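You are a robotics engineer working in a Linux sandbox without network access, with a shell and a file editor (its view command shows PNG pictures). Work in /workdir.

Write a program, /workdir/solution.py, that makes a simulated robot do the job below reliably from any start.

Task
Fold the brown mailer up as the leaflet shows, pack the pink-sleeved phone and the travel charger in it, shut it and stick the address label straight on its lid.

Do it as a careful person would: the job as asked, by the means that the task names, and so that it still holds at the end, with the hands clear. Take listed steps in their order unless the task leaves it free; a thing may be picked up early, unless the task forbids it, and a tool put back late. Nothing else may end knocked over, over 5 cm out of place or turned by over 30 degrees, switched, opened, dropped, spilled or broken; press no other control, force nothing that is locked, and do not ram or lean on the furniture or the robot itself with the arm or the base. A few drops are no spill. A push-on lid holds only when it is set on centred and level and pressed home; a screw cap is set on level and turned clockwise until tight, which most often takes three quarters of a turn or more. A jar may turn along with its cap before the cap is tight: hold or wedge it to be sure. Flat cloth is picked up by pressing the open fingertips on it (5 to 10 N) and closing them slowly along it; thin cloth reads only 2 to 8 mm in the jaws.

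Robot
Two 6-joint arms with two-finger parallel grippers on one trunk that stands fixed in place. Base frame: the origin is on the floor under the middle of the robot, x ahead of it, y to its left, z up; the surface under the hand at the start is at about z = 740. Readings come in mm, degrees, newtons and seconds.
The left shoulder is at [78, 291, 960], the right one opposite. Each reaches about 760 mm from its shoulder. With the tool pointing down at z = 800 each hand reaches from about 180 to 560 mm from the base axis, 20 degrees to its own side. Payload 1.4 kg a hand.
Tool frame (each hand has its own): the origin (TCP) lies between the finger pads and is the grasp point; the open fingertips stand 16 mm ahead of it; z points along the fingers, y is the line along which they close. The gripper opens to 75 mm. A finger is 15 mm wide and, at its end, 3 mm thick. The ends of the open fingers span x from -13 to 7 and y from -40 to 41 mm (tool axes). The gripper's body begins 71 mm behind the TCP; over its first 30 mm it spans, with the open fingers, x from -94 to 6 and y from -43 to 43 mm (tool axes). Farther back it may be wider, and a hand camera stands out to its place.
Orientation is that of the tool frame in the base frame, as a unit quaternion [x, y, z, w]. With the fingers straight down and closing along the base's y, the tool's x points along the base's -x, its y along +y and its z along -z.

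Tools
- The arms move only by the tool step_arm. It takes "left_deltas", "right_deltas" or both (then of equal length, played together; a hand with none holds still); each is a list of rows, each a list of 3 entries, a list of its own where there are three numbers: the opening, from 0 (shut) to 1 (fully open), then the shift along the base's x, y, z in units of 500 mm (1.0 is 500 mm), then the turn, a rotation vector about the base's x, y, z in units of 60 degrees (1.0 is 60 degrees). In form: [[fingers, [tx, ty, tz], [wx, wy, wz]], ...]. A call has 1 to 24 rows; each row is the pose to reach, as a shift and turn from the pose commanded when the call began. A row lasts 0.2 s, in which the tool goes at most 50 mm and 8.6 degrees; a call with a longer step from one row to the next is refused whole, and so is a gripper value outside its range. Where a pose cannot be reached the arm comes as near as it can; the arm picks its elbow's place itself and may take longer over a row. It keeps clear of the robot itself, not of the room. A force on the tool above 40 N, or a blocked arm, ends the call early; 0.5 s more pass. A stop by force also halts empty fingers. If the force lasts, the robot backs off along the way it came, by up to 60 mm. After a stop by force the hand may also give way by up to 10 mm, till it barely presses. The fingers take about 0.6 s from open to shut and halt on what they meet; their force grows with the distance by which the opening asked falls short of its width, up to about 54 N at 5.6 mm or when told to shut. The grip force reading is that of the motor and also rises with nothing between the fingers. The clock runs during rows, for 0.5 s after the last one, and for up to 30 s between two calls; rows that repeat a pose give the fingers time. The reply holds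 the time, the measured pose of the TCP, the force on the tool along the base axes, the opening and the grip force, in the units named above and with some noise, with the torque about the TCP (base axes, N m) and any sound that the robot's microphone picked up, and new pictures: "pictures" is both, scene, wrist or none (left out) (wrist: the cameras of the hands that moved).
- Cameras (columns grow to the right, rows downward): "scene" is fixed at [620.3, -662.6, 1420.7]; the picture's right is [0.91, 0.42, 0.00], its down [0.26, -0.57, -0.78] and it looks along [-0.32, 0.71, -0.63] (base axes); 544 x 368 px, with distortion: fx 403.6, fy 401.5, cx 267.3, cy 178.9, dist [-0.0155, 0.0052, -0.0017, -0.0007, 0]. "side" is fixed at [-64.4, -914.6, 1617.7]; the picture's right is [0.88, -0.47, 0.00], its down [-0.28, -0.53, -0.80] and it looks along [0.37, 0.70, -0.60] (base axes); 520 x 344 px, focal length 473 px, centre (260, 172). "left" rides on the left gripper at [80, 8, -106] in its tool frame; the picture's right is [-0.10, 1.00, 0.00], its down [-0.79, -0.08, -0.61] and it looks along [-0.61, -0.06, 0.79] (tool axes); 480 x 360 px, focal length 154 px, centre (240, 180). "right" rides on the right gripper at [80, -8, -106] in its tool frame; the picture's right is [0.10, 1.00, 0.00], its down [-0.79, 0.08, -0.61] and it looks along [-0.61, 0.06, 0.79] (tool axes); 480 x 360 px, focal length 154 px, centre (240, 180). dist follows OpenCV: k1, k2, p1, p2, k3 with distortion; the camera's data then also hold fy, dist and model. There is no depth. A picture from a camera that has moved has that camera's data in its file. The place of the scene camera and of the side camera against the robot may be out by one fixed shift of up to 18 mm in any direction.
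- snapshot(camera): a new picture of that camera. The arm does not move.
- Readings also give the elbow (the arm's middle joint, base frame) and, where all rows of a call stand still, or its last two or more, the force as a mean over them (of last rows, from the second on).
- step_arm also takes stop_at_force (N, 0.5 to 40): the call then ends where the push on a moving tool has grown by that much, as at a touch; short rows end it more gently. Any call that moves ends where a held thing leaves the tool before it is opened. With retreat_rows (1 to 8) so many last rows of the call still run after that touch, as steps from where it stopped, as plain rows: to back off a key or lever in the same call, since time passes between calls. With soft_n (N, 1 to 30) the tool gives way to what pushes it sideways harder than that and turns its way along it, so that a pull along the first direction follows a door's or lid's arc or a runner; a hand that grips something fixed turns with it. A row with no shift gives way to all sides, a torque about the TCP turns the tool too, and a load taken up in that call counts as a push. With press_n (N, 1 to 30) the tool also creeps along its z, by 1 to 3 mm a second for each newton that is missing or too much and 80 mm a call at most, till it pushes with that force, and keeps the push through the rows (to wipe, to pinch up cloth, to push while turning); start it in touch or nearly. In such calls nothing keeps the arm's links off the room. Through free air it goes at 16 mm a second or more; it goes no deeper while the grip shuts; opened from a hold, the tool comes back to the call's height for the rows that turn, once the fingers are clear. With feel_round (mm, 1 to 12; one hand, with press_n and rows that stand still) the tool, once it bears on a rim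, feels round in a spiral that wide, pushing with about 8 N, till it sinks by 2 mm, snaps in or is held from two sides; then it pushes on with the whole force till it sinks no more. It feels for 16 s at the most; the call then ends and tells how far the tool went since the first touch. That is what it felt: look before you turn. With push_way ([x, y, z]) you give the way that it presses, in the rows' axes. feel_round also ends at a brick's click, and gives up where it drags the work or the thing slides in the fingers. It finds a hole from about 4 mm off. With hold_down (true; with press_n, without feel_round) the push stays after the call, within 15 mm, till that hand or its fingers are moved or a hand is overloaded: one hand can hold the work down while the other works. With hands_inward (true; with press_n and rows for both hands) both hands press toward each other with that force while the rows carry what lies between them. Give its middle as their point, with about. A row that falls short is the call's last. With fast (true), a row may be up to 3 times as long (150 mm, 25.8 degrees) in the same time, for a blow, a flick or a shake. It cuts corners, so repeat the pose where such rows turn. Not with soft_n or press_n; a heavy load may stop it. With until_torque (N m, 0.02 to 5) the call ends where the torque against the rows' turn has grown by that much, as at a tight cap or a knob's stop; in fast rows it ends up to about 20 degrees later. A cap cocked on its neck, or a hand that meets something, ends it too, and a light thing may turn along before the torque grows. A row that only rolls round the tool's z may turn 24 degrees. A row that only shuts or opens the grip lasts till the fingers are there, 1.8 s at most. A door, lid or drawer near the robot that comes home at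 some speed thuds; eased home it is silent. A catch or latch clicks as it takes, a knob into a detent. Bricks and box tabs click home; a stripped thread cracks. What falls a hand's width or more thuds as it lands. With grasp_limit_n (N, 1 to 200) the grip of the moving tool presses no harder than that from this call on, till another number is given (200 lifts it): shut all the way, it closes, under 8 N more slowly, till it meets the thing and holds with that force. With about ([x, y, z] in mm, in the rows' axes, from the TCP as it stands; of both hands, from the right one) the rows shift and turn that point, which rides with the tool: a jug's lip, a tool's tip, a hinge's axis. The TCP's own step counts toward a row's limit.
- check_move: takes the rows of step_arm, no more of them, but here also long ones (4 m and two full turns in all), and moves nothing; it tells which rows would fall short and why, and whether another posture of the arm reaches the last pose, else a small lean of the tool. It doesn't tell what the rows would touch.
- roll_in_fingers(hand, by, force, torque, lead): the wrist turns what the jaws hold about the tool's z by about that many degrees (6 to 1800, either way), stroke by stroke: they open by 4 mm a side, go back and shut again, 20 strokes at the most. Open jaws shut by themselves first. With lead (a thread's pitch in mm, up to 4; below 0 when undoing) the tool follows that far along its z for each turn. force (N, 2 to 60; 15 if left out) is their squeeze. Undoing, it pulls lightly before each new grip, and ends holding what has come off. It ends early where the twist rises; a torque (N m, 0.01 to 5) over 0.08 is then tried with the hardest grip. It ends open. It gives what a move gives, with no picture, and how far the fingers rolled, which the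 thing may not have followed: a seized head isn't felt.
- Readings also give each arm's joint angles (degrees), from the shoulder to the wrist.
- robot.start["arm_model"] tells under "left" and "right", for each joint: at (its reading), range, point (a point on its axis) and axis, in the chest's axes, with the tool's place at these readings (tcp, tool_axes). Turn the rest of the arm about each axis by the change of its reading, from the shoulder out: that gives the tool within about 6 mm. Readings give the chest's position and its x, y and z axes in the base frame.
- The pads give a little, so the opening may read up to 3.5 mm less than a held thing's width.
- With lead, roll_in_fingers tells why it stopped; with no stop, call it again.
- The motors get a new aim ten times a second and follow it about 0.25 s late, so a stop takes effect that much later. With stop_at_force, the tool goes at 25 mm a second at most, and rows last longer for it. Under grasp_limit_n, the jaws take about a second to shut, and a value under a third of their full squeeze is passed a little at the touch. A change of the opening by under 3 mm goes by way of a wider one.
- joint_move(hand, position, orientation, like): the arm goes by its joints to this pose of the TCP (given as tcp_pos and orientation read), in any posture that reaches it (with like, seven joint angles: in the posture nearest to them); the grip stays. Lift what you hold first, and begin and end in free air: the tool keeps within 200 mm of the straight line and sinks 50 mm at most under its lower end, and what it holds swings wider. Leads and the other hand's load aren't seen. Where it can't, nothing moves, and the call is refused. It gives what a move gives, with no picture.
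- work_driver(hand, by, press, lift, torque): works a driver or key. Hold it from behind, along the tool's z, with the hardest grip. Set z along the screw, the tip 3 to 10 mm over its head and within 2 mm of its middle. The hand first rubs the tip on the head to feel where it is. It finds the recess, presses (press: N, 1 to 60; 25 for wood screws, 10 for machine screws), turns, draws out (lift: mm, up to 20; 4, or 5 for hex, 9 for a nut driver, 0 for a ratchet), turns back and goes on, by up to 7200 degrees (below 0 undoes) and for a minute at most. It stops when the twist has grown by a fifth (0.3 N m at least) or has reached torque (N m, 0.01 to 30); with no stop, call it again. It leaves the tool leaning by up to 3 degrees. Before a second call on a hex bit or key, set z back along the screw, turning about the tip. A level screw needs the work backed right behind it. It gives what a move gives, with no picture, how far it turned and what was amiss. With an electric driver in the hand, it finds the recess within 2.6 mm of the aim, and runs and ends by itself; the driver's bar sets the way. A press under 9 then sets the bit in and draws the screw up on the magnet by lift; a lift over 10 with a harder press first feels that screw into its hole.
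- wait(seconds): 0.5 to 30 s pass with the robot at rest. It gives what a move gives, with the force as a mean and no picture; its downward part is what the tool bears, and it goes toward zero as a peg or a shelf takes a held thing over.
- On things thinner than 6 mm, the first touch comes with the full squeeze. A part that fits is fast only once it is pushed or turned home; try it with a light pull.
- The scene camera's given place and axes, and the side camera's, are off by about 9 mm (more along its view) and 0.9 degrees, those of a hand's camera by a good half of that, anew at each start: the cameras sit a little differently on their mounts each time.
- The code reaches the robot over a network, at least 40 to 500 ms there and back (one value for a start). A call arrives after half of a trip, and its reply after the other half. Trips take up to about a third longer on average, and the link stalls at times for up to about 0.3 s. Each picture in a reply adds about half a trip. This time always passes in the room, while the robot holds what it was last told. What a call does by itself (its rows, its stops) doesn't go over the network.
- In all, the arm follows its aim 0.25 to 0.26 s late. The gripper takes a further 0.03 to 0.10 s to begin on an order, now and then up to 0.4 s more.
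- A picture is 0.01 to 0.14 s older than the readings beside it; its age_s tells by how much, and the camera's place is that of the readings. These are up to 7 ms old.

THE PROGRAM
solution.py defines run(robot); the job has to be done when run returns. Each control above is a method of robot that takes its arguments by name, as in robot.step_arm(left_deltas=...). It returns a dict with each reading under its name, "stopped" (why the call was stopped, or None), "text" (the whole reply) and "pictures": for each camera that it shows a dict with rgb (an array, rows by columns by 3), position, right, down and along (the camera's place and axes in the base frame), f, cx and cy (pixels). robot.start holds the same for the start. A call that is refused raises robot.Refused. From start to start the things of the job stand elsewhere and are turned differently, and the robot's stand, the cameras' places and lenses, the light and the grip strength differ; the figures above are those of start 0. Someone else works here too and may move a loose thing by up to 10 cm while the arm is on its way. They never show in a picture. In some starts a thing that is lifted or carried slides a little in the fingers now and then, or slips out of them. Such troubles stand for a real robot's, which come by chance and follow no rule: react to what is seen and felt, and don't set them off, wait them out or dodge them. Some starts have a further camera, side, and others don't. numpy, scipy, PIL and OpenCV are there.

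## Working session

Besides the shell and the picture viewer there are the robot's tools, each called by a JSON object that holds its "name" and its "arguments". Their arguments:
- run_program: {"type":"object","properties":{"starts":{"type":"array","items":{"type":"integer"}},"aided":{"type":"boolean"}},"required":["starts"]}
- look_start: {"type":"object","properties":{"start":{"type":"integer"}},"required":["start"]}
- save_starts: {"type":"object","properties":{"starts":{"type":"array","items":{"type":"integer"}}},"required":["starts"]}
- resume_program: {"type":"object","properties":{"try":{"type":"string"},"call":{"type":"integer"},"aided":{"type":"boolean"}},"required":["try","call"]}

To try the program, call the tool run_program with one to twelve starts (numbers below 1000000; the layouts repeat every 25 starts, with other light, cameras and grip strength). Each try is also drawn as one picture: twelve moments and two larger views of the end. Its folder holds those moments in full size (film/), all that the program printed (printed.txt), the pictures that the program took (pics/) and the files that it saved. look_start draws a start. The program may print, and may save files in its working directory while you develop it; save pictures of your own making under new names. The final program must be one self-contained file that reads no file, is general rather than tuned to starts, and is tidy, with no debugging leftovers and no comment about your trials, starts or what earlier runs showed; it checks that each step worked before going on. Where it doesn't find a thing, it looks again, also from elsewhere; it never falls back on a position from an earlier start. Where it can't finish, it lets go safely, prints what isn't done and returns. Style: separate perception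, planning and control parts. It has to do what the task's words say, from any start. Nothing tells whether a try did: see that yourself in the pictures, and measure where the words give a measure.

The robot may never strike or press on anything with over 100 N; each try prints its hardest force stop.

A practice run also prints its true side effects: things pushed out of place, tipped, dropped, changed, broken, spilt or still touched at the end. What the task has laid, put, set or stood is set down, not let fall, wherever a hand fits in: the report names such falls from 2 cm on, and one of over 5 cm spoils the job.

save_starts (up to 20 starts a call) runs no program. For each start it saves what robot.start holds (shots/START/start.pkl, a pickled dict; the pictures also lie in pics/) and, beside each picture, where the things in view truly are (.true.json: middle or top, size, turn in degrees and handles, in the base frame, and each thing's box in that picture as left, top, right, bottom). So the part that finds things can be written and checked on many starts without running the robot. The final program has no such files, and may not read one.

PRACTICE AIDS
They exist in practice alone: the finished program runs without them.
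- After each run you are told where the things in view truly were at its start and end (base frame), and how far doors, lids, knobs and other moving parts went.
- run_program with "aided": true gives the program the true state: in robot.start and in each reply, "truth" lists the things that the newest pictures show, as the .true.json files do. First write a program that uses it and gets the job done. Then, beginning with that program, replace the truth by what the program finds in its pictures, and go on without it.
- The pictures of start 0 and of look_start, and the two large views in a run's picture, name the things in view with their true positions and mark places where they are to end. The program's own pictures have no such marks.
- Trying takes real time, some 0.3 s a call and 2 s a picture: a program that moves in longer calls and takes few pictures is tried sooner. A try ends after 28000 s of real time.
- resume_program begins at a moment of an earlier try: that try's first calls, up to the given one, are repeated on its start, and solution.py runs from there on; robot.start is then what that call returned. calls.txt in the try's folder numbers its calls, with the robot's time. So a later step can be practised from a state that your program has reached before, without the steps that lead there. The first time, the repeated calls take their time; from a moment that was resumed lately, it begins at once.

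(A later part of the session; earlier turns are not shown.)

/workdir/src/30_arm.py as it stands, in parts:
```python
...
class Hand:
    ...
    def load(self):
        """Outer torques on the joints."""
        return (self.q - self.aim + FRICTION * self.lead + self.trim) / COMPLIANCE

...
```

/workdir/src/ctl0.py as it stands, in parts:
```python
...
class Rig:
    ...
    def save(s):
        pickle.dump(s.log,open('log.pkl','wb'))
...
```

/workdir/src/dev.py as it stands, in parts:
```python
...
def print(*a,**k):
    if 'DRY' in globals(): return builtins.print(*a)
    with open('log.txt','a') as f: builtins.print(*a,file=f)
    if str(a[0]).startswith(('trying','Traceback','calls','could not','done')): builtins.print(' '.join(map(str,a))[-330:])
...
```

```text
truly, at the end (base frame, mm): brown mailer middle [404.0, 22.0, 741.0], turned -88.0 degrees; pink-sleeved phone middle [398.0, 23.0, 751.0], turned 93.0 degrees; brown mailer inside top [408.0, 22.0, 743.0], turned -88.0 degrees; travel charger middle [401.0, 27.0, 769.0], turned 92.0 degrees; address label middle [410.0, -1.0, 799.0], turned -89.0 degrees; brown mailer left wall top middle [400.0, 117.0, 800.0], turned to 85.6 degrees (shut 90.0, open 0.0); brown mailer right wall top middle [407.0, -73.0, 800.0], turned to 84.1 degrees (shut 90.0, open 0.0); label feeder middle [401.0, -293.0, 777.0], turned -114.0 degrees; brown mailer left outer wall middle [400.0, 120.0, 771.0], turned to 89.5 degrees (shut 90.0, open 0.0); brown mailer right front ear middle [375.0, -74.0, 770.0], turned to 89.5 degrees (shut 90.0, open 0.0); brown mailer left inner wall middle [400.0, 113.0, 772.0], turned to 93.7 degrees (shut 90.0, open 0.0); brown mailer left lid wing middle [401.0, 108.0, 776.0], turned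 to 91.2 degrees (shut 90.0, open 0.0); brown mailer right outer wall middle [407.0, -77.0, 771.0], turned to 89.5 degrees (shut 90.0, open 0.0); brown mailer right lid wing middle [407.0, -65.0, 776.0], turned to 90.3 degrees (shut 90.0, open 0.0); brown mailer right inner wall middle [407.0, -69.0, 772.0], turned to 95.1 degrees (shut 90.0, open 0.0); brown mailer left back ear middle [431.0, 118.0, 769.0], turned to 89.5 degrees (shut 90.0, open 0.0)
truly, parts that move: brown mailer right front ear turns from 90 (shut) to 0 (open) degrees: -0 at the start, -53.1 to 172 on the way, 89.5 at the end; brown mailer left inner wall turns from 90 (shut) to 0 (open) degrees: 0 at the start, 0 to 110.1 on the way, 93.7 at the end; brown mailer front wall turns from 90 (shut) to 0 (open) degrees: 0 at the start, 0 to 153.5 on the way, 88.5 at the end; brown mailer left wall top turns from 90 (shut) to 0 (open) degrees: 0 at the start, 0 to 98.4 on the way, 85.6 at the end; brown mailer right outer wall turns from 90 (shut) to 0 (open) degrees: -0 at the start, -5.6 to 90.5 on the way, 89.5 at the end; brown mailer left front ear turns from 90 (shut) to 0 (open) degrees: -0 at the start, -52.9 to 172 on the way, 89.5 at the end; brown mailer right wall top turns from 90 (shut) to 0 (open) degrees: 0 at the start, 0 to 97.8 on the way, 84.1 at the end; brown mailer left outer wall turns from 90 (shut) to 0 (open) degrees: -0 at the start, -0.2 to 90.4 on the way, 89.5 at the end
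calls 499 real 1196

start 42: the program ran to its end; ended at 1289 s after 507 calls; force stops 0; side effects: none; picture: runs/082_start42/film.png
truly, at the start (base frame, mm): brown mailer middle [378.0, 92.0, 741.0], turned -89.0 degrees; pink-sleeved phone middle [335.0, 391.0, 748.0], turned 88.0 degrees; brown mailer inside top [382.0, 92.0, 743.0], turned -89.0 degrees; travel charger middle [476.0, 354.0, 749.0], turned 65.0 degrees; address label middle [330.0, -287.0, 815.0], turned -82.0 degrees; brown mailer right front ear middle [296.0, -29.0, 741.0], turned to -0.0 degrees (shut 90.0, open 0.0); brown mailer left inner wall middle [375.0, 284.0, 741.0], turned to 0.0 degrees (shut 90.0, open 0.0); brown mailer left wall top middle [375.0, 252.0, 741.0], turned to 0.0 degrees (shut 90.0, open 0.0); brown mailer left front ear middle [292.0, 210.0, 741.0], turned to -0.0 degrees (shut 90.0, open 0.0); brown mailer left outer wall middle [376.0, 220.0, 741.0], turned to -0.0 degrees (shut 90.0, open 0.0); brown mailer right outer wall middle [380.0, -35.0, 741.0], turned to -0.0 degrees (shut 90.0, open 0.0); brown mailer front wall middle [293.0, 91.0, 741.0], turned to -0.0 degrees (shut 90.0, open 0.0); brown mailer right wall top middle [381.0, -68.0, 741.0], turned to 0.0 degrees (shut 90.0, open 0.0); brown mailer right inner wall middle [381.0, -100.0, 741.0], turned to 0.0 degrees (shut 90.0, open 0.0); brown mailer left back ear middle [460.0, 213.0, 741.0], turned to 0.0 degrees (shut 90.0, open 0.0); brown mailer right back ear middle [464.0, -26.0, 741.0], turned to 0.0 degrees (shut 90.0, open 0.0)
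truly, at the end (base frame, mm): brown mailer middle [393.0, 20.0, 741.0], turned -88.0 degrees; pink-sleeved phone middle [392.0, 22.0, 751.0], turned 92.0 degrees; brown mailer inside top [397.0, 20.0, 743.0], turned -88.0 degrees; travel charger middle [391.0, 26.0, 769.0], turned -88.0 degrees; address label middle [390.0, 0.0, 799.0], turned -88.0 degrees; label feeder middle [372.0, -280.0, 777.0], turned -82.0 degrees; brown mailer right wall top middle [396.0, -75.0, 800.0], turned to 84.2 degrees (shut 90.0, open 0.0); brown mailer left wall top middle [390.0, 115.0, 800.0], turned to 86.5 degrees (shut 90.0, open 0.0); brown mailer right front ear middle [364.0, -76.0, 770.0], turned to 89.5 degrees (shut 90.0, open 0.0); brown mailer right outer wall middle [396.0, -79.0, 771.0], turned to 89.5 degrees (shut 90.0, open 0.0); brown mailer left front ear middle [357.0, 114.0, 770.0], turned to 89.5 degrees (shut 90.0, open 0.0); brown mailer left outer wall middle [389.0, 118.0, 771.0], turned to 89.5 degrees (shut 90.0, open 0.0); brown mailer right inner wall middle [396.0, -72.0, 772.0], turned to 95.0 degrees (shut 90.0, open 0.0); brown mailer right lid wing middle [396.0, -67.0, 776.0], turned to 91.5 degrees (shut 90.0, open 0.0); brown mailer left inner wall middle [390.0, 111.0, 771.0], turned to 92.8 degrees (shut 90.0, open 0.0); brown mailer left back ear middle [420.0, 116.0, 769.0], turned to 89.5 degrees (shut 90.0, open 0.0)
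truly, parts that move: brown mailer right front ear turns from 90 (shut) to 0 (open) degrees: -0 at the start, -70.4 to 172 on the way, 89.5 at the end; brown mailer left inner wall turns from 90 (shut) to 0 (open) degrees: 0 at the start, 0 to 110.6 on the way, 92.8 at the end; brown mailer left wall top turns from 90 (shut) to 0 (open) degrees: 0 at the start, 0 to 98.6 on the way, 86.5 at the end; brown mailer left front ear turns from 90 (shut) to 0 (open) degrees: -0 at the start, -70.4 to 171.9 on the way, 89.5 at the end; brown mailer left outer wall turns from 90 (shut) to 0 (open) degrees: -0 at the start, -0.2 to 90.4 on the way, 89.5 at the end; brown mailer right outer wall turns from 90 (shut) to 0 (open) degrees: -0 at the start, -4.4 to 90.4 on the way, 89.5 at the end; brown mailer front wall turns from 90 (shut) to 0 (open) degrees: -0 at the start, -0 to 159.1 on the way, 88.3 at the end; brown mailer right wall top turns from 90 (shut) to 0 (open) degrees: 0 at the start, -1.6 to 98.5 on the way, 84.2 at the end
trying again: the side flap slips off the finger
calls 507 real 1263

start 43: the program ran to its end; ended at 1198 s after 471 calls; force stops 0; side effects: none; picture: runs/082_start43/film.png
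truly, at the start (base frame, mm): brown mailer middle [475.0, -107.0, 741.0], turned -48.0 degrees; pink-sleeved phone middle [353.0, 182.0, 748.0], turned 115.0 degrees; brown mailer inside top [478.0, -104.0, 743.0], turned -48.0 degrees; travel charger middle [462.0, 147.0, 749.0], turned 81.0 degrees; address label middle [402.0, -392.0, 815.0], turned -121.0 degrees; brown mailer left inner wall middle [347.0, 36.0, 741.0], turned to 0.0 degrees (shut 90.0, open 0.0); brown mailer left wall top middle [368.0, 13.0, 741.0], turned to 0.0 degrees (shut 90.0, open 0.0); brown mailer left outer wall middle [390.0, -12.0, 741.0], turned to -0.0 degrees (shut 90.0, open 0.0); brown mailer left back ear middle [458.0, 39.0, 741.0], turned to 0.0 degrees (shut 90.0, open 0.0); brown mailer left front ear middle [332.0, -73.0, 741.0], turned to -0.0 degrees (shut 90.0, open 0.0); brown mailer left lid wing middle [530.0, 87.0, 741.0], turned to 0.0 degrees (shut 90.0, open 0.0); brown mailer front wall middle [411.0, -163.0, 741.0], turned to 0.0 degrees (shut 90.0, open 0.0); brown mailer back wall middle [539.0, -50.0, 741.0], turned to -0.0 degrees (shut 90.0, open 0.0); brown mailer right front ear middle [492.0, -252.0, 741.0], turned to -0.0 degrees (shut 90.0, open 0.0); brown mailer lid middle [601.0, 6.0, 741.0], turned to -0.0 degrees (shut 90.0, open 0.0); label feeder middle [439.0, -414.0, 777.0], turned -121.0 degrees
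truly, at the end (base frame, mm): brown mailer middle [391.0, 18.0, 741.0], turned -88.0 degrees; pink-sleeved phone middle [388.0, 21.0, 751.0], turned 91.0 degrees; brown mailer inside top [395.0, 18.0, 743.0], turned -88.0 degrees; travel charger middle [387.0, 23.0, 769.0], turned 92.0 degrees; address label middle [394.0, 1.0, 799.0], turned -89.0 degrees; brown mailer left wall top middle [388.0, 113.0, 800.0], turned to 84.1 degrees (shut 90.0, open 0.0); brown mailer right wall top middle [393.0, -77.0, 800.0], turned to 84.6 degrees (shut 90.0, open 0.0); brown mailer right front ear middle [361.0, -78.0, 770.0], turned to 89.5 degrees (shut 90.0, open 0.0); brown mailer left outer wall middle [388.0, 117.0, 771.0], turned to 89.5 degrees (shut 90.0, open 0.0); brown mailer left front ear middle [356.0, 112.0, 770.0], turned to 89.5 degrees (shut 90.0, open 0.0); brown mailer right outer wall middle [393.0, -80.0, 771.0], turned to 89.5 degrees (shut 90.0, open 0.0); brown mailer left inner wall middle [388.0, 110.0, 772.0], turned to 95.2 degrees (shut 90.0, open 0.0); brown mailer left lid wing middle [389.0, 104.0, 776.0], turned to 91.8 degrees (shut 90.0, open 0.0); brown mailer right inner wall middle [393.0, -73.0, 772.0], turned to 94.7 degrees (shut 90.0, open 0.0); brown mailer right lid wing middle [393.0, -68.0, 776.0], turned to 92.7 degrees (shut 90.0, open 0.0); brown mailer left back ear middle [419.0, 114.0, 769.0], turned to 89.5 degrees (shut 90.0, open 0.0)
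truly, parts that move: brown mailer left inner wall turns from 90 (shut) to 0 (open) degrees: 0 at the start, 0 to 110.3 on the way, 95.2 at the end; brown mailer left wall top turns from 90 (shut) to 0 (open) degrees: 0 at the start, 0 to 98.3 on the way, 84.1 at the end; brown mailer left outer wall turns from 90 (shut) to 0 (open) degrees: -0 at the start, -0.2 to 90.5 on the way, 89.5 at the end; brown mailer left back ear turns from 90 (shut) to 0 (open) degrees: 0 at the start, -37.3 to 172 on the way, 89.5 at the end; brown mailer left front ear turns from 90 (shut) to 0 (open) degrees: -0 at the start, -58.3 to 172 on the way, 89.5 at the end; brown mailer left lid wing turns from 90 (shut) to 0 (open) degrees: 0 at the start, 0 to 172 on the way, 91.8 at the end; brown mailer front wall turns from 90 (shut) to 0 (open) degrees: 0 at the start, 0 to 155.3 on the way, 88.8 at the end; brown mailer back wall turns from 90 (shut) to 0 (open) degrees: -0 at the start, -0 to 151.5 on the way, 91.3 at the end
calls 471 real 1161

start 44: the program ran to its end; ended at 1196 s after 502 calls; force stops 0; side effects: none; picture: runs/082_start44/film.png
truly, at the start (base frame, mm): brown mailer middle [480.0, 66.0, 741.0], turned -152.0 degrees; pink-sleeved phone middle [331.0, 246.0, 748.0], turned 101.0 degrees; brown mailer inside top [482.0, 62.0, 743.0], turned -152.0 degrees; travel charger middle [452.0, 325.0, 749.0], turned 28.0 degrees; address label middle [293.0, -356.0, 815.0], turned -89.0 degrees; brown mailer right front ear middle [335.0, 84.0, 741.0], turned to -0.0 degrees (shut 90.0, open 0.0); brown mailer front wall middle [440.0, 141.0, 741.0], turned to 0.0 degrees (shut 90.0, open 0.0); brown mailer right inner wall middle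 [310.0, -23.0, 741.0], turned to 0.0 degrees (shut 90.0, open 0.0); brown mailer right wall top middle [338.0, -9.0, 741.0], turned to 0.0 degrees (shut 90.0, open 0.0); brown mailer right outer wall middle [367.0, 6.0, 741.0], turned to -0.0 degrees (shut 90.0, open 0.0); brown mailer left front ear middle [547.0, 196.0, 741.0], turned to -0.0 degrees (shut 90.0, open 0.0); brown mailer right back ear middle [413.0, -65.0, 741.0], turned to 0.0 degrees (shut 90.0, open 0.0); brown mailer left outer wall middle [593.0, 125.0, 741.0], turned to -0.0 degrees (shut 90.0, open 0.0); brown mailer right lid wing middle [463.0, -136.0, 741.0], turned to 0.0 degrees (shut 90.0, open 0.0); yellow screen cloth middle [534.0, 421.0, 760.0]; brown mailer back wall middle [520.0, -10.0, 741.0], turned to -0.0 degrees (shut 90.0, open 0.0)
truly, at the end (base frame, mm): brown mailer middle [398.0, 19.0, 741.0], turned -89.0 degrees; pink-sleeved phone middle [396.0, 20.0, 751.0], turned 91.0 degrees; brown mailer inside top [402.0, 20.0, 743.0], turned -89.0 degrees; travel charger middle [396.0, 21.0, 769.0], turned -88.0 degrees; address label middle [403.0, 3.0, 799.0], turned -89.0 degrees; brown mailer right wall top middle [400.0, -76.0, 800.0], turned to 84.2 degrees (shut 90.0, open 0.0); brown mailer left wall top middle [396.0, 115.0, 800.0], turned to 84.1 degrees (shut 90.0, open 0.0); brown mailer right front ear middle [368.0, -76.0, 770.0], turned to 89.5 degrees (shut 90.0, open 0.0); brown mailer right outer wall middle [400.0, -79.0, 771.0], turned to 89.5 degrees (shut 90.0, open 0.0); brown mailer left front ear middle [364.0, 114.0, 770.0], turned to 89.5 degrees (shut 90.0, open 0.0); brown mailer left outer wall middle [396.0, 118.0, 771.0], turned to 89.5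 degrees (shut 90.0, open 0.0); brown mailer right inner wall middle [400.0, -72.0, 772.0], turned to 95.0 degrees (shut 90.0, open 0.0); brown mailer right lid wing middle [400.0, -67.0, 776.0], turned to 91.2 degrees (shut 90.0, open 0.0); brown mailer left inner wall middle [396.0, 111.0, 772.0], turned to 95.1 degrees (shut 90.0, open 0.0); brown mailer left lid wing middle [397.0, 106.0, 776.0], turned to 90.5 degrees (shut 90.0, open 0.0); brown mailer left back ear middle [427.0, 115.0, 769.0], turned to 89.5 degrees (shut 90.0, open 0.0)
truly, parts that move: brown mailer right front ear turns from 90 (shut) to 0 (open) degrees: -0 at the start, -72 to 172 on the way, 89.5 at the end; brown mailer front wall turns from 90 (shut) to 0 (open) degrees: 0 at the start, 0 to 159.3 on the way, 88.8 at the end; brown mailer right inner wall turns from 90 (shut) to 0 (open) degrees: 0 at the start, 0 to 111.5 on the way, 95 at the end; brown mailer right wall top turns from 90 (shut) to 0 (open) degrees: 0 at the start, 0 to 97.4 on the way, 84.2 at the end; brown mailer right outer wall turns from 90 (shut) to 0 (open) degrees: -0 at the start, -5.7 to 90.4 on the way, 89.5 at the end; brown mailer left front ear turns from 90 (shut) to 0 (open) degrees: -0 at the start, -72 to 172 on the way, 89.5 at the end; brown mailer right back ear turns from 90 (shut) to 0 (open) degrees: 0 at the start, -33.3 to 172 on the way, 89.5 at the end; brown mailer left outer wall turns from 90 (shut) to 0 (open) degrees: -0 at the start, -0.2 to 90.5 on the way, 89.5 at the end
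trying again: the phone is not in the fingers
calls 502 real 1188

start 47: the program ran to its end; ended at 1367 s after 597 calls; force stops 0; side effects: none; picture: runs/082_start47/film.png
truly, at the start (base frame, mm): brown mailer middle [411.0, -37.0, 741.0], turned 62.0 degrees; pink-sleeved phone middle [293.0, 322.0, 748.0], turned -48.0 degrees; brown mailer inside top [407.0, -35.0, 743.0], turned 62.0 degrees; travel charger middle [437.0, 276.0, 749.0], turned 151.0 degrees; address label middle [276.0, -352.0, 815.0], turned -103.0 degrees; brown mailer left outer wall middle [350.0, -149.0, 741.0], turned to -0.0 degrees (shut 90.0, open 0.0); brown mailer left back ear middle [280.0, -102.0, 741.0], turned to 0.0 degrees (shut 90.0, open 0.0); brown mailer left wall top middle [335.0, -178.0, 741.0], turned to 0.0 degrees (shut 90.0, open 0.0); brown mailer left inner wall middle [320.0, -206.0, 741.0], turned to 0.0 degrees (shut 90.0, open 0.0); brown mailer right lid wing middle [312.0, 139.0, 741.0], turned to 0.0 degrees (shut 90.0, open 0.0); brown mailer left front ear middle [428.0, -182.0, 741.0], turned to -0.0 degrees (shut 90.0, open 0.0); brown mailer left lid wing middle [209.0, -51.0, 741.0], turned to 0.0 degrees (shut 90.0, open 0.0); brown mailer right back ear middle [394.0, 108.0, 741.0], turned to 0.0 degrees (shut 90.0, open 0.0); brown mailer back wall middle [335.0, 4.0, 741.0], turned to -0.0 degrees (shut 90.0, open 0.0); brown mailer lid middle [262.0, 44.0, 741.0], turned to -0.0 degrees (shut 90.0, open 0.0); brown mailer tuck flap middle [191.0, 82.0, 741.0], turned to -0.0 degrees (shut 90.0, open 0.0)
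truly, at the end (base frame, mm): brown mailer middle [404.0, 24.0, 741.0], turned -90.0 degrees; pink-sleeved phone middle [402.0, 26.0, 751.0], turned -90.0 degrees; brown mailer inside top [408.0, 24.0, 743.0], turned -90.0 degrees; travel charger middle [402.0, 30.0, 769.0], turned 90.0 degrees; address label middle [406.0, 1.0, 799.0], turned -91.0 degrees; brown mailer right wall top middle [404.0, -71.0, 800.0], turned to 83.6 degrees (shut 90.0, open 0.0); brown mailer left wall top middle [404.0, 120.0, 800.0], turned to 83.7 degrees (shut 90.0, open 0.0); brown mailer right front ear middle [372.0, -71.0, 770.0], turned to 89.5 degrees (shut 90.0, open 0.0); brown mailer left front ear middle [372.0, 119.0, 770.0], turned to 89.5 degrees (shut 90.0, open 0.0); brown mailer right outer wall middle [404.0, -74.0, 771.0], turned to 89.6 degrees (shut 90.0, open 0.0); brown mailer left outer wall middle [404.0, 123.0, 771.0], turned to 89.5 degrees (shut 90.0, open 0.0); brown mailer right inner wall middle [404.0, -67.0, 772.0], turned to 95.7 degrees (shut 90.0, open 0.0); brown mailer right lid wing middle [404.0, -62.0, 776.0], turned to 90.6 degrees (shut 90.0, open 0.0); brown mailer left inner wall middle [404.0, 116.0, 772.0], turned to 95.5 degrees (shut 90.0, open 0.0); brown mailer left lid wing middle [404.0, 111.0, 776.0], turned to 91.1 degrees (shut 90.0, open 0.0); brown mailer right back ear middle [435.0, -71.0, 769.0], turned to 89.5 degrees (shut 90.0, open 0.0)
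truly, parts that move: brown mailer left outer wall turns from 90 (shut) to 0 (open) degrees: -0 at the start, -0.2 to 91 on the way, 89.5 at the end; brown mailer left back ear turns from 90 (shut) to 0 (open) degrees: 0 at the start, -26.2 to 171.9 on the way, 89.5 at the end; brown mailer left wall top turns from 90 (shut) to 0 (open) degrees: 0 at the start, 0 to 86.8 on the way, 83.7 at the end; brown mailer left inner wall turns from 90 (shut) to 0 (open) degrees: 0 at the start, 0 to 107.1 on the way, 95.5 at the end; brown mailer right lid wing turns from 90 (shut) to 0 (open) degrees: 0 at the start, -8.8 to 172 on the way, 90.6 at the end; brown mailer left front ear turns from 90 (shut) to 0 (open) degrees: -0 at the start, -49.4 to 171.9 on the way, 89.5 at the end; brown mailer left lid wing turns from 90 (shut) to 0 (open) degrees: 0 at the start, -0.1 to 172 on the way, 91.1 at the end; brown mailer right back ear turns from 90 (shut) to 0 (open) degrees: 0 at the start, -27.5 to 172 on the way, 89.5 at the end
could not pack the phone and the charger: the charger could not be moved
calls 597 real 1348

start 45: the program ran to its end; ended at 1777 s after 688 calls; force stops 0; side effects: none; picture: runs/082_start45/film.png
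truly, at the start (base frame, mm): brown mailer middle [459.0, -73.0, 741.0], turned -74.0 degrees; pink-sleeved phone middle [631.0, 177.0, 748.0], turned 47.0 degrees; brown mailer inside top [463.0, -72.0, 743.0], turned -74.0 degrees; travel charger middle [497.0, 285.0, 749.0], turned -159.0 degrees; address label middle [415.0, -404.0, 815.0], turned -89.0 degrees; brown mailer left inner wall middle [406.0, 111.0, 741.0], turned to 0.0 degrees (shut 90.0, open 0.0); brown mailer left front ear middle [345.0, 19.0, 741.0], turned to -0.0 degrees (shut 90.0, open 0.0); brown mailer left wall top middle [415.0, 81.0, 741.0], turned to 0.0 degrees (shut 90.0, open 0.0); brown mailer left outer wall middle [424.0, 50.0, 741.0], turned to -0.0 degrees (shut 90.0, open 0.0); brown mailer front wall middle [378.0, -96.0, 741.0], turned to 0.0 degrees (shut 90.0, open 0.0); brown mailer right front ear middle [412.0, -211.0, 741.0], turned to -0.0 degrees (shut 90.0, open 0.0); brown mailer left back ear middle [507.0, 66.0, 741.0], turned to 0.0 degrees (shut 90.0, open 0.0); brown mailer right outer wall middle [495.0, -195.0, 741.0], turned to -0.0 degrees (shut 90.0, open 0.0); brown mailer right wall top middle [504.0, -226.0, 741.0], turned to 0.0 degrees (shut 90.0, open 0.0); brown mailer right inner wall middle [513.0, -257.0, 741.0], turned to 0.0 degrees (shut 90.0, open 0.0); brown mailer back wall middle [542.0, -49.0, 741.0], turned to -0.0 degrees (shut 90.0, open 0.0)
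truly, at the end (base frame, mm): brown mailer middle [392.0, 24.0, 741.0], turned -88.0 degrees; pink-sleeved phone middle [391.0, 22.0, 751.0], turned -89.0 degrees; brown mailer inside top [396.0, 24.0, 743.0], turned -88.0 degrees; travel charger middle [393.0, 19.0, 769.0], turned 92.0 degrees; address label middle [441.0, -405.0, 815.0], turned -87.0 degrees; brown mailer left wall top middle [389.0, 119.0, 800.0], turned to 84.2 degrees (shut 90.0, open 0.0); brown mailer right wall top middle [395.0, -72.0, 800.0], turned to 84.4 degrees (shut 90.0, open 0.0); brown mailer left front ear middle [357.0, 118.0, 770.0], turned to 89.5 degrees (shut 90.0, open 0.0); brown mailer left outer wall middle [389.0, 122.0, 771.0], turned to 89.5 degrees (shut 90.0, open 0.0); brown mailer right front ear middle [363.0, -73.0, 770.0], turned to 89.5 degrees (shut 90.0, open 0.0); brown mailer right outer wall middle [395.0, -75.0, 771.0], turned to 89.5 degrees (shut 90.0, open 0.0); brown mailer left inner wall middle [389.0, 115.0, 772.0], turned to 95.1 degrees (shut 90.0, open 0.0); brown mailer left lid wing middle [390.0, 110.0, 776.0], turned to 91.5 degrees (shut 90.0, open 0.0); brown mailer right inner wall middle [395.0, -68.0, 772.0], turned to 94.9 degrees (shut 90.0, open 0.0); brown mailer right lid wing middle [396.0, -62.0, 776.0], turned to 92.4 degrees (shut 90.0, open 0.0); brown mailer left back ear middle [420.0, 120.0, 769.0], turned to 89.5 degrees (shut 90.0, open 0.0)
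truly, parts that move: brown mailer left inner wall turns from 90 (shut) to 0 (open) degrees: 0 at the start, 0 to 111.4 on the way, 95.1 at the end; brown mailer left front ear turns from 90 (shut) to 0 (open) degrees: -0 at the start, -67.5 to 172 on the way, 89.5 at the end; brown mailer left wall top turns from 90 (shut) to 0 (open) degrees: 0 at the start, 0 to 98.4 on the way, 84.2 at the end; brown mailer left outer wall turns from 90 (shut) to 0 (open) degrees: -0 at the start, -0.2 to 90.5 on the way, 89.5 at the end; brown mailer front wall turns from 90 (shut) to 0 (open) degrees: 0 at the start, 0 to 158.2 on the way, 88.7 at the end; brown mailer right front ear turns from 90 (shut) to 0 (open) degrees: -0 at the start, -67.5 to 172 on the way, 89.5 at the end; brown mailer left back ear turns from 90 (shut) to 0 (open) degrees: 0 at the start, -47.8 to 172 on the way, 89.5 at the end; brown mailer right outer wall turns from 90 (shut) to 0 (open) degrees: -0 at the start, -3.7 to 90.5 on the way, 89.5 at the end
trying again: the label does not come off the feeder
trying again: the label does not come off the feeder
could not lay the label on the lid: the label is not on the lid
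trying again: the label does not come off the feeder
trying again: the label does not come off the feeder
could not lay the label on the lid: the label is not on the lid
Traceback run:2433 experiment:2441 steps:2421 AssertionError()
calls 688 real 1505

start 33: the program ran to its end; ended at 1093 s after 472 calls; force stops 0; side effects: none; picture: runs/082_start33/film.png
truly, at the start (base frame, mm): brown mailer middle [450.0, -41.0, 741.0], turned -64.0 degrees; pink-sleeved phone middle [418.0, 342.0, 748.0], turned -82.0 degrees; brown mailer inside top [454.0, -39.0, 743.0], turned -64.0 degrees; travel charger middle [527.0, 249.0, 749.0], turned -69.0 degrees; address label middle [467.0, -341.0, 815.0], turned -82.0 degrees; brown mailer front wall middle [374.0, -79.0, 741.0], turned to 0.0 degrees (shut 90.0, open 0.0); brown mailer right front ear middle [428.0, -186.0, 741.0], turned to -0.0 degrees (shut 90.0, open 0.0); brown mailer left front ear middle [321.0, 29.0, 741.0], turned to -0.0 degrees (shut 90.0, open 0.0); brown mailer right outer wall middle [507.0, -155.0, 741.0], turned to -0.0 degrees (shut 90.0, open 0.0); brown mailer right wall top middle [521.0, -184.0, 741.0], turned to 0.0 degrees (shut 90.0, open 0.0); brown mailer left outer wall middle [393.0, 73.0, 741.0], turned to -0.0 degrees (shut 90.0, open 0.0); brown mailer right inner wall middle [536.0, -213.0, 741.0], turned to 0.0 degrees (shut 90.0, open 0.0); brown mailer left wall top middle [379.0, 102.0, 741.0], turned to 0.0 degrees (shut 90.0, open 0.0); brown mailer back wall middle [527.0, -3.0, 741.0], turned to -0.0 degrees (shut 90.0, open 0.0); label feeder middle [510.0, -335.0, 777.0], turned -82.0 degrees; brown mailer left inner wall middle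 [365.0, 130.0, 741.0], turned to 0.0 degrees (shut 90.0, open 0.0)
truly, at the end (base frame, mm): brown mailer middle [417.0, 16.0, 741.0], turned -90.0 degrees; pink-sleeved phone middle [415.0, 17.0, 751.0], turned -90.0 degrees; brown mailer inside top [421.0, 15.0, 743.0], turned -90.0 degrees; travel charger middle [414.0, 25.0, 769.0], turned -90.0 degrees; address label middle [421.0, -6.0, 799.0], turned -91.0 degrees; brown mailer left wall top middle [418.0, 111.0, 800.0], turned to 85.2 degrees (shut 90.0, open 0.0); brown mailer right wall top middle [417.0, -80.0, 800.0], turned to 85.3 degrees (shut 90.0, open 0.0); brown mailer left front ear middle [385.0, 111.0, 770.0], turned to 89.5 degrees (shut 90.0, open 0.0); brown mailer left outer wall middle [418.0, 114.0, 771.0], turned to 89.5 degrees (shut 90.0, open 0.0); brown mailer right front ear middle [384.0, -79.0, 770.0], turned to 89.5 degrees (shut 90.0, open 0.0); brown mailer right outer wall middle [417.0, -83.0, 771.0], turned to 89.5 degrees (shut 90.0, open 0.0); brown mailer left inner wall middle [418.0, 107.0, 772.0], turned to 94.1 degrees (shut 90.0, open 0.0); brown mailer left lid wing middle [418.0, 102.0, 776.0], turned to 90.5 degrees (shut 90.0, open 0.0); brown mailer right inner wall middle [417.0, -76.0, 772.0], turned to 94.0 degrees (shut 90.0, open 0.0); brown mailer right lid wing middle [417.0, -71.0, 776.0], turned to 91.1 degrees (shut 90.0, open 0.0); brown mailer left back ear middle [449.0, 110.0, 769.0], turned to 89.5 degrees (shut 90.0, open 0.0)
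truly, parts that move: brown mailer front wall turns from 90 (shut) to 0 (open) degrees: 0 at the start, -0.1 to 159.2 on the way, 88.5 at the end; brown mailer right front ear turns from 90 (shut) to 0 (open) degrees: -0 at the start, -71.8 to 172 on the way, 89.5 at the end; brown mailer left front ear turns from 90 (shut) to 0 (open) degrees: -0 at the start, -71.8 to 172 on the way, 89.5 at the end; brown mailer right outer wall turns from 90 (shut) to 0 (open) degrees: -0 at the start, -6.4 to 90.4 on the way, 89.5 at the end; brown mailer right wall top turns from 90 (shut) to 0 (open) degrees: 0 at the start, 0 to 98.8 on the way, 85.3 at the end; brown mailer left outer wall turns from 90 (shut) to 0 (open) degrees: -0 at the start, -0.2 to 90.4 on the way, 89.5 at the end; brown mailer right inner wall turns from 90 (shut) to 0 (open) degrees: 0 at the start, 0 to 110.6 on the way, 94 at the end; brown mailer left wall top turns from 90 (shut) to 0 (open) degrees: 0 at the start, 0 to 98.3 on the way, 85.2 at the end
calls 472 real 1118
```

```bash
cd /workdir && awk '/== lay the label/{on=1} on' runs/082_start45/log.txt | cut -c1-200 | head -40; grep -n "label" runs/082_start45/log.txt | head -4; echo; awk '/== pack/{on=1} /== fold the lid/{on=0} on' runs/082_start47/log.txt | cut -c1-220; python3 - <<'EOF'
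import pickle
L=pickle.load(open('/workdir/runs/082_start45/log.pkl','rb'));old={}
for e in L:
    for t in e['o'].get('truth') or []:
        if 'label' in t['name']:
            k=(t['centre'],t['yaw'])
            if old.get(t['name'])!=k: print(e['n'],e['tag'],t['name'],k);old[t['name']]=k
EOF
```

```text
== lay the label on the lid t=1071
   found label [ 416.1 -408.6  -90.6] 79 1.65
   label turns (25, 90, 0) 13.075335808035831
   again label [-1.4 -2.2 -0.1] 80 1.0 1.0
shut r[429.5 -11.7 84.1] e[-0.9 -1.4 0.1] F[0. -0.4 -0. ] g0 | 
   found label [ 440.7 -408.7  -87.7] 80 1.29
   label turns (25, 90, 0) 10.354657307806889
   again label [-0.2 -3.4 -0.6] 79 0.99 0.99
shut r[430.2 13.6 84.5] e[-2.5 -1.8 0.5] F[0.6 1.1 -2.2] g0 | 
   found label [ 439.7 -410.   -88.2] 80 1.31
   label turns (25, 90, 0) 10.771093966336437
   again label [ 0.9 -2.3 -0. ] 79 0.99 0.99
shut r[430.1 16.2 85.4] e[-2.7 0.7 1.4] F[0.6 0.6 -1.9] g0 | 
   found label [ 440.5 -409.   -87.8] 80 1.3
   label turns (25, 90, 0) 10.372588901496584
   again label [-0.1 -3.3 -0.4] 79 0.99 0.99
shut r[430.8 13.7 84.2] e[-2.1 -1.6 0.2] F[0.6 0.9 -1.5] g0 | 
trying again: the label does not come off the feeder
FIT#475 [402.1 19.8 -89.8] in609 sh0.90 fo0.74 d[10.1 -4.2 -1.8] fw=93(89) l=87(92) low=99(90) lwt=90(84) liw=90(95) rfe=84(90) row=99(90) rwt=90(84) riw=90(95)
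   label on lid [20.  0.  0.] 0 0.0
   found label [ 440.9 -409.3  -87.9] 80 1.29
   label turns (25, 90, 0) 10.504301771637742
   again label [-0.5 -2.8 -0.5] 79 0.99 0.99
shut r[434.6 15. 83.6] e[2. -1.9 -0.4] F[-0.6 -0.4 0.5] g0 | 
   found label [ 440.6 -409.7  -88. ] 80 1.3
   label turns (25, 90, 0) 10.552679780246422
   again label [-0.3 -2.5 -0.3] 79 0.99 0.99
shut r[435.5 16. 82.9] e[2.9 -0.9 -1.1] F[-0.8 -1.1 1.9] g0 | 
   found label [ 440.6 -408.6  -87.9] 80 1.28
   label turns (25, 90, 0) 10.601427134017001
   again label [-0.4 -3.4 -0.5] 79 0.99 0.99
shut r[430.1 16.4 84.1] e[-2.3 -0.4 0.1] F[0.5 0.5 -1. ] g0 | 
   found label [ 440.5 -408.8  -87.8] 80 1.3
   label turns (25, 90, 0) 10.440920999691102
   again label [-0.6 -3.4 -0.5] 79 0.99 0.99
shut r[433. 16.6 85. ] e[0.4 0.1 1. ] F[0.3 0.3 -0.2] g0 | 
trying again: the label does not come off the feeder
FIT#539 [402.1 20.1 -89.8] in619 sh0.91 fo0.75 d[10.1 -3.9 -1.8] fw=93(89) l=87(92) low=99(90) lwt=90(84) liw=90(95) rfe=85(90) row=100(90) rwt=90(84) riw=90(95)
   label on lid [20.  0.  0.] 0 0.0
could not lay the label on the lid: the label is not on the lid
3:   found label [ 414.7 -409.4  -90. ] 80 1.69
7:   found label [ 415.7 -408.9  -90.4] 80 1.74
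190:== lay the label on the lid t=1071
191:   found label [ 416.1 -408.6  -90.6] 79 1.65

== pack the phone and the charger t=903
pinch r[45.5 -58.8 47.1] e[0.5 -0.6 -0.5] F[-0.1 0.2 -0. ] g2 | 403,28,743 -91 t1 fw=88
carried r[46.2 -57.1 47.4] e[1.2 1. -0.2] F[-0.1 0.1 -0.2] g2 | 401,22,743 -66 t1 
FIT#398 [401.9 19.5 -65.3] in516 sh0.93 fo0.78 d[ 0.9 -2.5 0.7] lfe=80(90) lwt=90(84) liw=90(95) row=95(90) rwt=90(84) riw=90(96)
   again phone [0.1 1.1 0.3] 80 1.0 1.0
grip l[-318. 52.8 4.3] e[-0.6 -3.6 -1.7] F[-0.2 0.2 1.5] g56 | 401,22,741 -66 t0 
low l[-5.9 -4. 12.6] e[-5.9 -3. -6.4] F[0.3 0.1 2.1] g56 | 
set l[-6. -4.5 7.9] e[-6. -3.5 -1.1] F[0.4 0.3 -1.8] g56 | 
   again phone [-1.9  0.6  0.1] 80 1.0 1.0
FIT#418 [401.6 19.4 -65.3] in510 sh0.94 fo0.76 d[ 0.6 -2.6 0.7] lfe=81(90) lwt=90(84) liw=90(95) rfe=85(90) row=95(90) rwt=90(84) riw=90(96)
   packed phone [-1.3 -2.2  3. ] 0.06823594436596636
   again charger [-1.3  5.2 -0.4] 11 0.5 0.14
   found charger [ 586.2  264.  -164.7] 58 1.68
   again charger [6.2 1.7 0.6] 7 0.64 0.09
   found charger [ 613.   267.  -167.4] 80 1.56
   again charger [-1.1  5.5 -0.9] 6 0.5 0.07
   found charger [ 576.1  268.2 -164.4] 58 1.53
   again charger [12.6  3.8  1.2] 6 1.0 0.07
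   found charger [ 612.9  266.9 -167.3] 80 1.54
   again charger [-1.1  5.1 -0. ] 9 0.5 0.11
   found charger [ 580.9  267.7 -165.3] 58 1.6
   again charger [1.  0.3 0. ] 8 1.0 0.1
   found charger [ 612.7  267.  -167. ] 80 1.55
could not pack the phone and the charger: the charger could not be moved
FIT#448 [401.1 20.9 -65. ] in511 sh0.94 fo0.75 d[ 0.1 -1.1 1. ] lfe=83(90) lwt=90(84) liw=90(95) rfe=85(90) rbe=85(89) row=94(90) rwt=90(84) riw=90(96)
   again charger [-0.9  3.8  0.6] 12 0.5 0.15
   found charger [ 612.3  267.1 -167. ] 80 1.55
   again charger [-1.   0.9  2.1] 80 1.0 1.0
grip l[-135.1 291.6 4.3] e[0.3 -3.2 -3.7] F[-0.2 -0. 0.8] g37 | 
low l[-213.5 125.7 15.2] e[-0.8 -3. -2.8] F[0.2 0.2 0.7] g37 | 
set l[-216.8 122.3 4. ] e[-4.1 -6.4 -4. ] F[0.3 0.1 -0.5] g37 | 
   again charger [-4.3  2.1  0.6] 80 1.0 1.0
FIT#472 [400.4 20.6 -65.3] in510 sh0.93 fo0.76 d[-0.6 -1.4 0.7] lfe=84(90) lwt=90(84) liw=90(95) rfe=85(90) rbe=85(89) row=95(90) rwt=90(84) riw=90(96)
   packed charger [-216.9  125.5    0. ] -69.13181822408787
   again charger [ 0.3  1.3 -0.2] 74 0.93 0.93
grip l[-217.9 126.5 4.8] e[0.1 0.2 -3.2] F[-0.3 -0.1 1.4] g37 | 
low l[-1.1 -1.8 34.9] e[-1.1 -0.8 -3.1] F[0. -0.2 0.9] g37 | 
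set l[-4.7 -4.1 24.4] e[-4.7 -3.1 -3.6] F[0.2 0. -1. ] g37 | 
   again charger [-1.9  3.2 -0.7] 77 0.96 0.96
FIT#492 [400.8 21.6 -65.4] in488 sh0.91 fo0.71 d[-0.2 -0.4 0.6] lfe=84(90) lwt=90(84) liw=90(95) rfe=85(90) rbe=85(89) row=94(90) rwt=90(84) riw=90(96)
   packed charger [-3.  -2.2 20. ] -0.5650065356886671
CP 5 492
0  address label ([415.0, -404.0, 815.0], -89.0)
1  label feeder ([458.0, -404.0, 777.0], -89.0)
421 home address label ([423.0, -405.0, 829.0], -90.0)
422 home address label ([441.0, -405.0, 815.0], -87.0)
```

```bash
cd /workdir && cat > t73.py <<'EOF'
import sys,glob,pickle
for d in sorted(glob.glob(f'runs/{int(sys.argv[1]):03d}_start*')):
    L=pickle.load(open(d+'/log.pkl','rb'));old=None;s=d[14:]+':';k=0
    for e in L:
        for t in e['o'].get('truth') or []:
            if t['name']=='address label':
                c=t['centre']
                if old is None: old=c0=c
                if c!=old and k<5: s+=' #%d%s(%.0f,%.0f,%.0f) g%.1f N%.0f'%(e['n'],e['tag'],c[0]-c0[0],c[1]-c0[1],c[2]-c0[2],e['o'].get('right_finger_gap',-1),e['o'].get('right_grip_force',-1));k+=1
                old=c
    print(s)
EOF
python3 t73.py 82; python3 t73.py 81; ls runs/082_start45/pics | sed -n '60,100p' | tr '\n' ' '; grep -n "^42[0-5]\|^41[5-9]" runs/082_start45/calls.txt | cut -c1-150
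```

```text
0: #492home(6,0,12) g40.1 N0 #494shut(9,0,62) g0.4 N55 #496shut(95,327,36) g0.4 N54 #497shut(95,327,12) g0.4 N54 #498shut(97,330,13) g0.4 N54
12: #529home(5,-1,12) g40.0 N0 #530home(-1,0,15) g0.2 N56 #531shut(3,-3,69) g0.2 N55 #533shut(117,343,56) g0.2 N56 #534shut(62,467,15) g0.2 N56
33: #439home(6,1,12) g39.7 N0 #440home(5,1,12) g0.4 N53 #441shut(7,0,63) g0.5 N54 #443shut(-38,336,28) g0.5 N53 #444shut(-36,337,10) g0.5 N54
39: #448home(5,0,14) g40.0 N0 #449home(1,-1,16) g0.5 N50 #450shut(5,-3,74) g0.5 N50 #452shut(128,331,59) g0.5 N51 #453shut(86,438,17) g0.5 N50
40: #466home(10,-5,12) g39.6 N0 #467home(7,-6,12) g0.3 N53 #468shut(6,-4,63) g0.3 N52 #469shut(7,-4,64) g-1.0 N-1 #470shut(54,274,13) g0.3 N53
42: #473home(3,1,14) g40.3 N0 #474home(2,1,16) g0.5 N50 #475shut(5,3,70) g0.5 N50 #477shut(67,288,25) g0.5 N50 #478shut(68,290,16) g0.5 N50
43: #439home(5,-3,13) g40.1 N0 #440home(6,-4,12) g0.4 N58 #441shut(7,-2,63) g0.4 N58 #443shut(6,382,41) g0.4 N58 #444shut(0,393,11) g0.4 N57
44: #468home(7,0,12) g40.0 N0 #469home(8,0,13) g0.3 N53 #470shut(8,1,61) g0.3 N53 #472shut(126,327,51) g0.3 N53 #473shut(113,356,13) g0.3 N52
45: #421home(8,-1,14) g40.4 N0 #422home(26,-1,0) g0.1 N42
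47: #564home(11,-2,13) g40.2 N0 #565home(8,-3,13) g0.6 N26 #566shut(7,-2,62) g0.6 N26 #568shut(151,311,57) g0.6 N25 #569shut(138,355,14) g0.6 N25
6: #465swung(4,0,14) g40.0 N0 #466swung(3,1,15) g0.4 N54 #467shut(6,-2,69) g0.4 N54 #469shut(-12,433,48) g0.4 N54 #470shut(-26,449,17) g0.4 N54
7: #588swung(7,4,13) g39.6 N0 #589swung(8,5,13) g0.2 N50 #590shut(6,-1,64) g0.2 N50 #592shut(183,286,38) g0.2 N49 #593shut(184,288,14) g0.2 N50
0:
1: #437swung(6,1,12) g39.9 N0 #438swung(7,4,12) g0.3 N53 #439shut(8,2,63) g0.3 N53 #440shut(8,2,64) g-1.0 N-1 #441shut(175,331,20) g0.3 N52
10: #443swung(5,3,12) g40.1 N0 #444swung(6,3,12) g0.3 N51 #445shut(9,2,64) g0.3 N52 #447shut(115,362,26) g0.3 N52 #448shut(68,466,15) g0.3 N52
11: #6(0,0,-1) g74.9 N0 #8(0,0,0) g74.9 N0 #476off(5,-2,12) g40.2 N0 #477off(7,-3,13) g0.0 N57 #478shut(7,-2,63) g0.0 N57
12:
23: #434home(6,0,13) g40.1 N0 #435home(4,-1,13) g0.3 N57 #436shut(9,-1,66) g0.3 N57 #438shut(81,300,28) g0.3 N57 #439shut(82,300,12) g0.3 N57
24: #445home(6,-3,13) g40.3 N0 #446home(2,-1,16) g0.2 N57 #447shut(7,-1,71) g0.2 N57 #449shut(127,331,57) g0.2 N58 #450shut(109,388,15) g0.2 N57
3: #448home(4,-2,11) g39.3 N0 #449home(6,-3,13) g0.4 N56 #450shut(8,-1,64) g0.5 N56 #452shut(40,330,27) g0.4 N56 #453shut(41,331,12) g0.4 N56
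4: #420home(5,-4,12) g40.2 N0 #421home(5,-5,13) g0.5 N47 #422shut(7,-6,64) g0.5 N47 #424shut(5,392,44) g0.5 N48 #425shut(-1,403,12) g0.5 N47
6:
7:
9: #471home(7,1,12) g39.8 N0 #473shut(10,0,64) g0.3 N56 #475shut(64,334,38) g0.3 N56 #476shut(63,334,13) g0.3 N56 #477shut(63,334,12) g0.3 N56
147_right.png 154_left.json 154_left.png 155_right.json 155_right.png 217_left.json 217_left.png 218_right.json 218_right.png 225_left.json 225_left.png 226_right.json 226_right.png 237_left.json 237_left.png 238_right.json 238_right.png 249_left.json 249_left.png 250_right.json 250_right.png 261_left.json 261_left.png 262_right.json 262_right.png 273_left.json 273_left.png 275_right.json 275_right.png 305_left.json 305_left.png 306_right.json 306_right.png 345_left.json 345_left.png 346_right.json 346_right.png 362_left.json 362_left.png 363_right.json 363_right.png 415:415 1114.8 s step_arm
416:416 1115.2 s snapshot
417:417 1124.2 s step_arm
418:418 1124.6 s snapshot
419:419 1126.7 s step_arm
420:420 1127.9 s step_arm
421:421 1132.4 s step_arm
422:422 1134.6 s step_arm
423:423 1139.5 s step_arm
424:424 1139.9 s snapshot
425:425 1146.8 s step_arm
```

```bash
cd /workdir && ls runs/082_start45/pics | grep -E "^4[12].*png"; python3 - <<'EOF'
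from PIL import Image
import glob
fs=[f for f in sorted(glob.glob('/workdir/runs/082_start45/pics/4[12]*right.png'))][-4:]
print(fs)
W=Image.new('RGB',(1920,720*1))
ims=[Image.open(f) for f in fs]
W=Image.new('RGB',(1600,1200))
for i,im in enumerate(ims): W.paste(im.resize((800,600),Image.LANCZOS),(800*(i%2),600*(i//2)))
W.save('/workdir/v/a.png')
EOF
```

```text
411_left.png
412_right.png
426_left.png
427_right.png
['/workdir/runs/082_start45/pics/412_right.png', '/workdir/runs/082_start45/pics/427_right.png']
```

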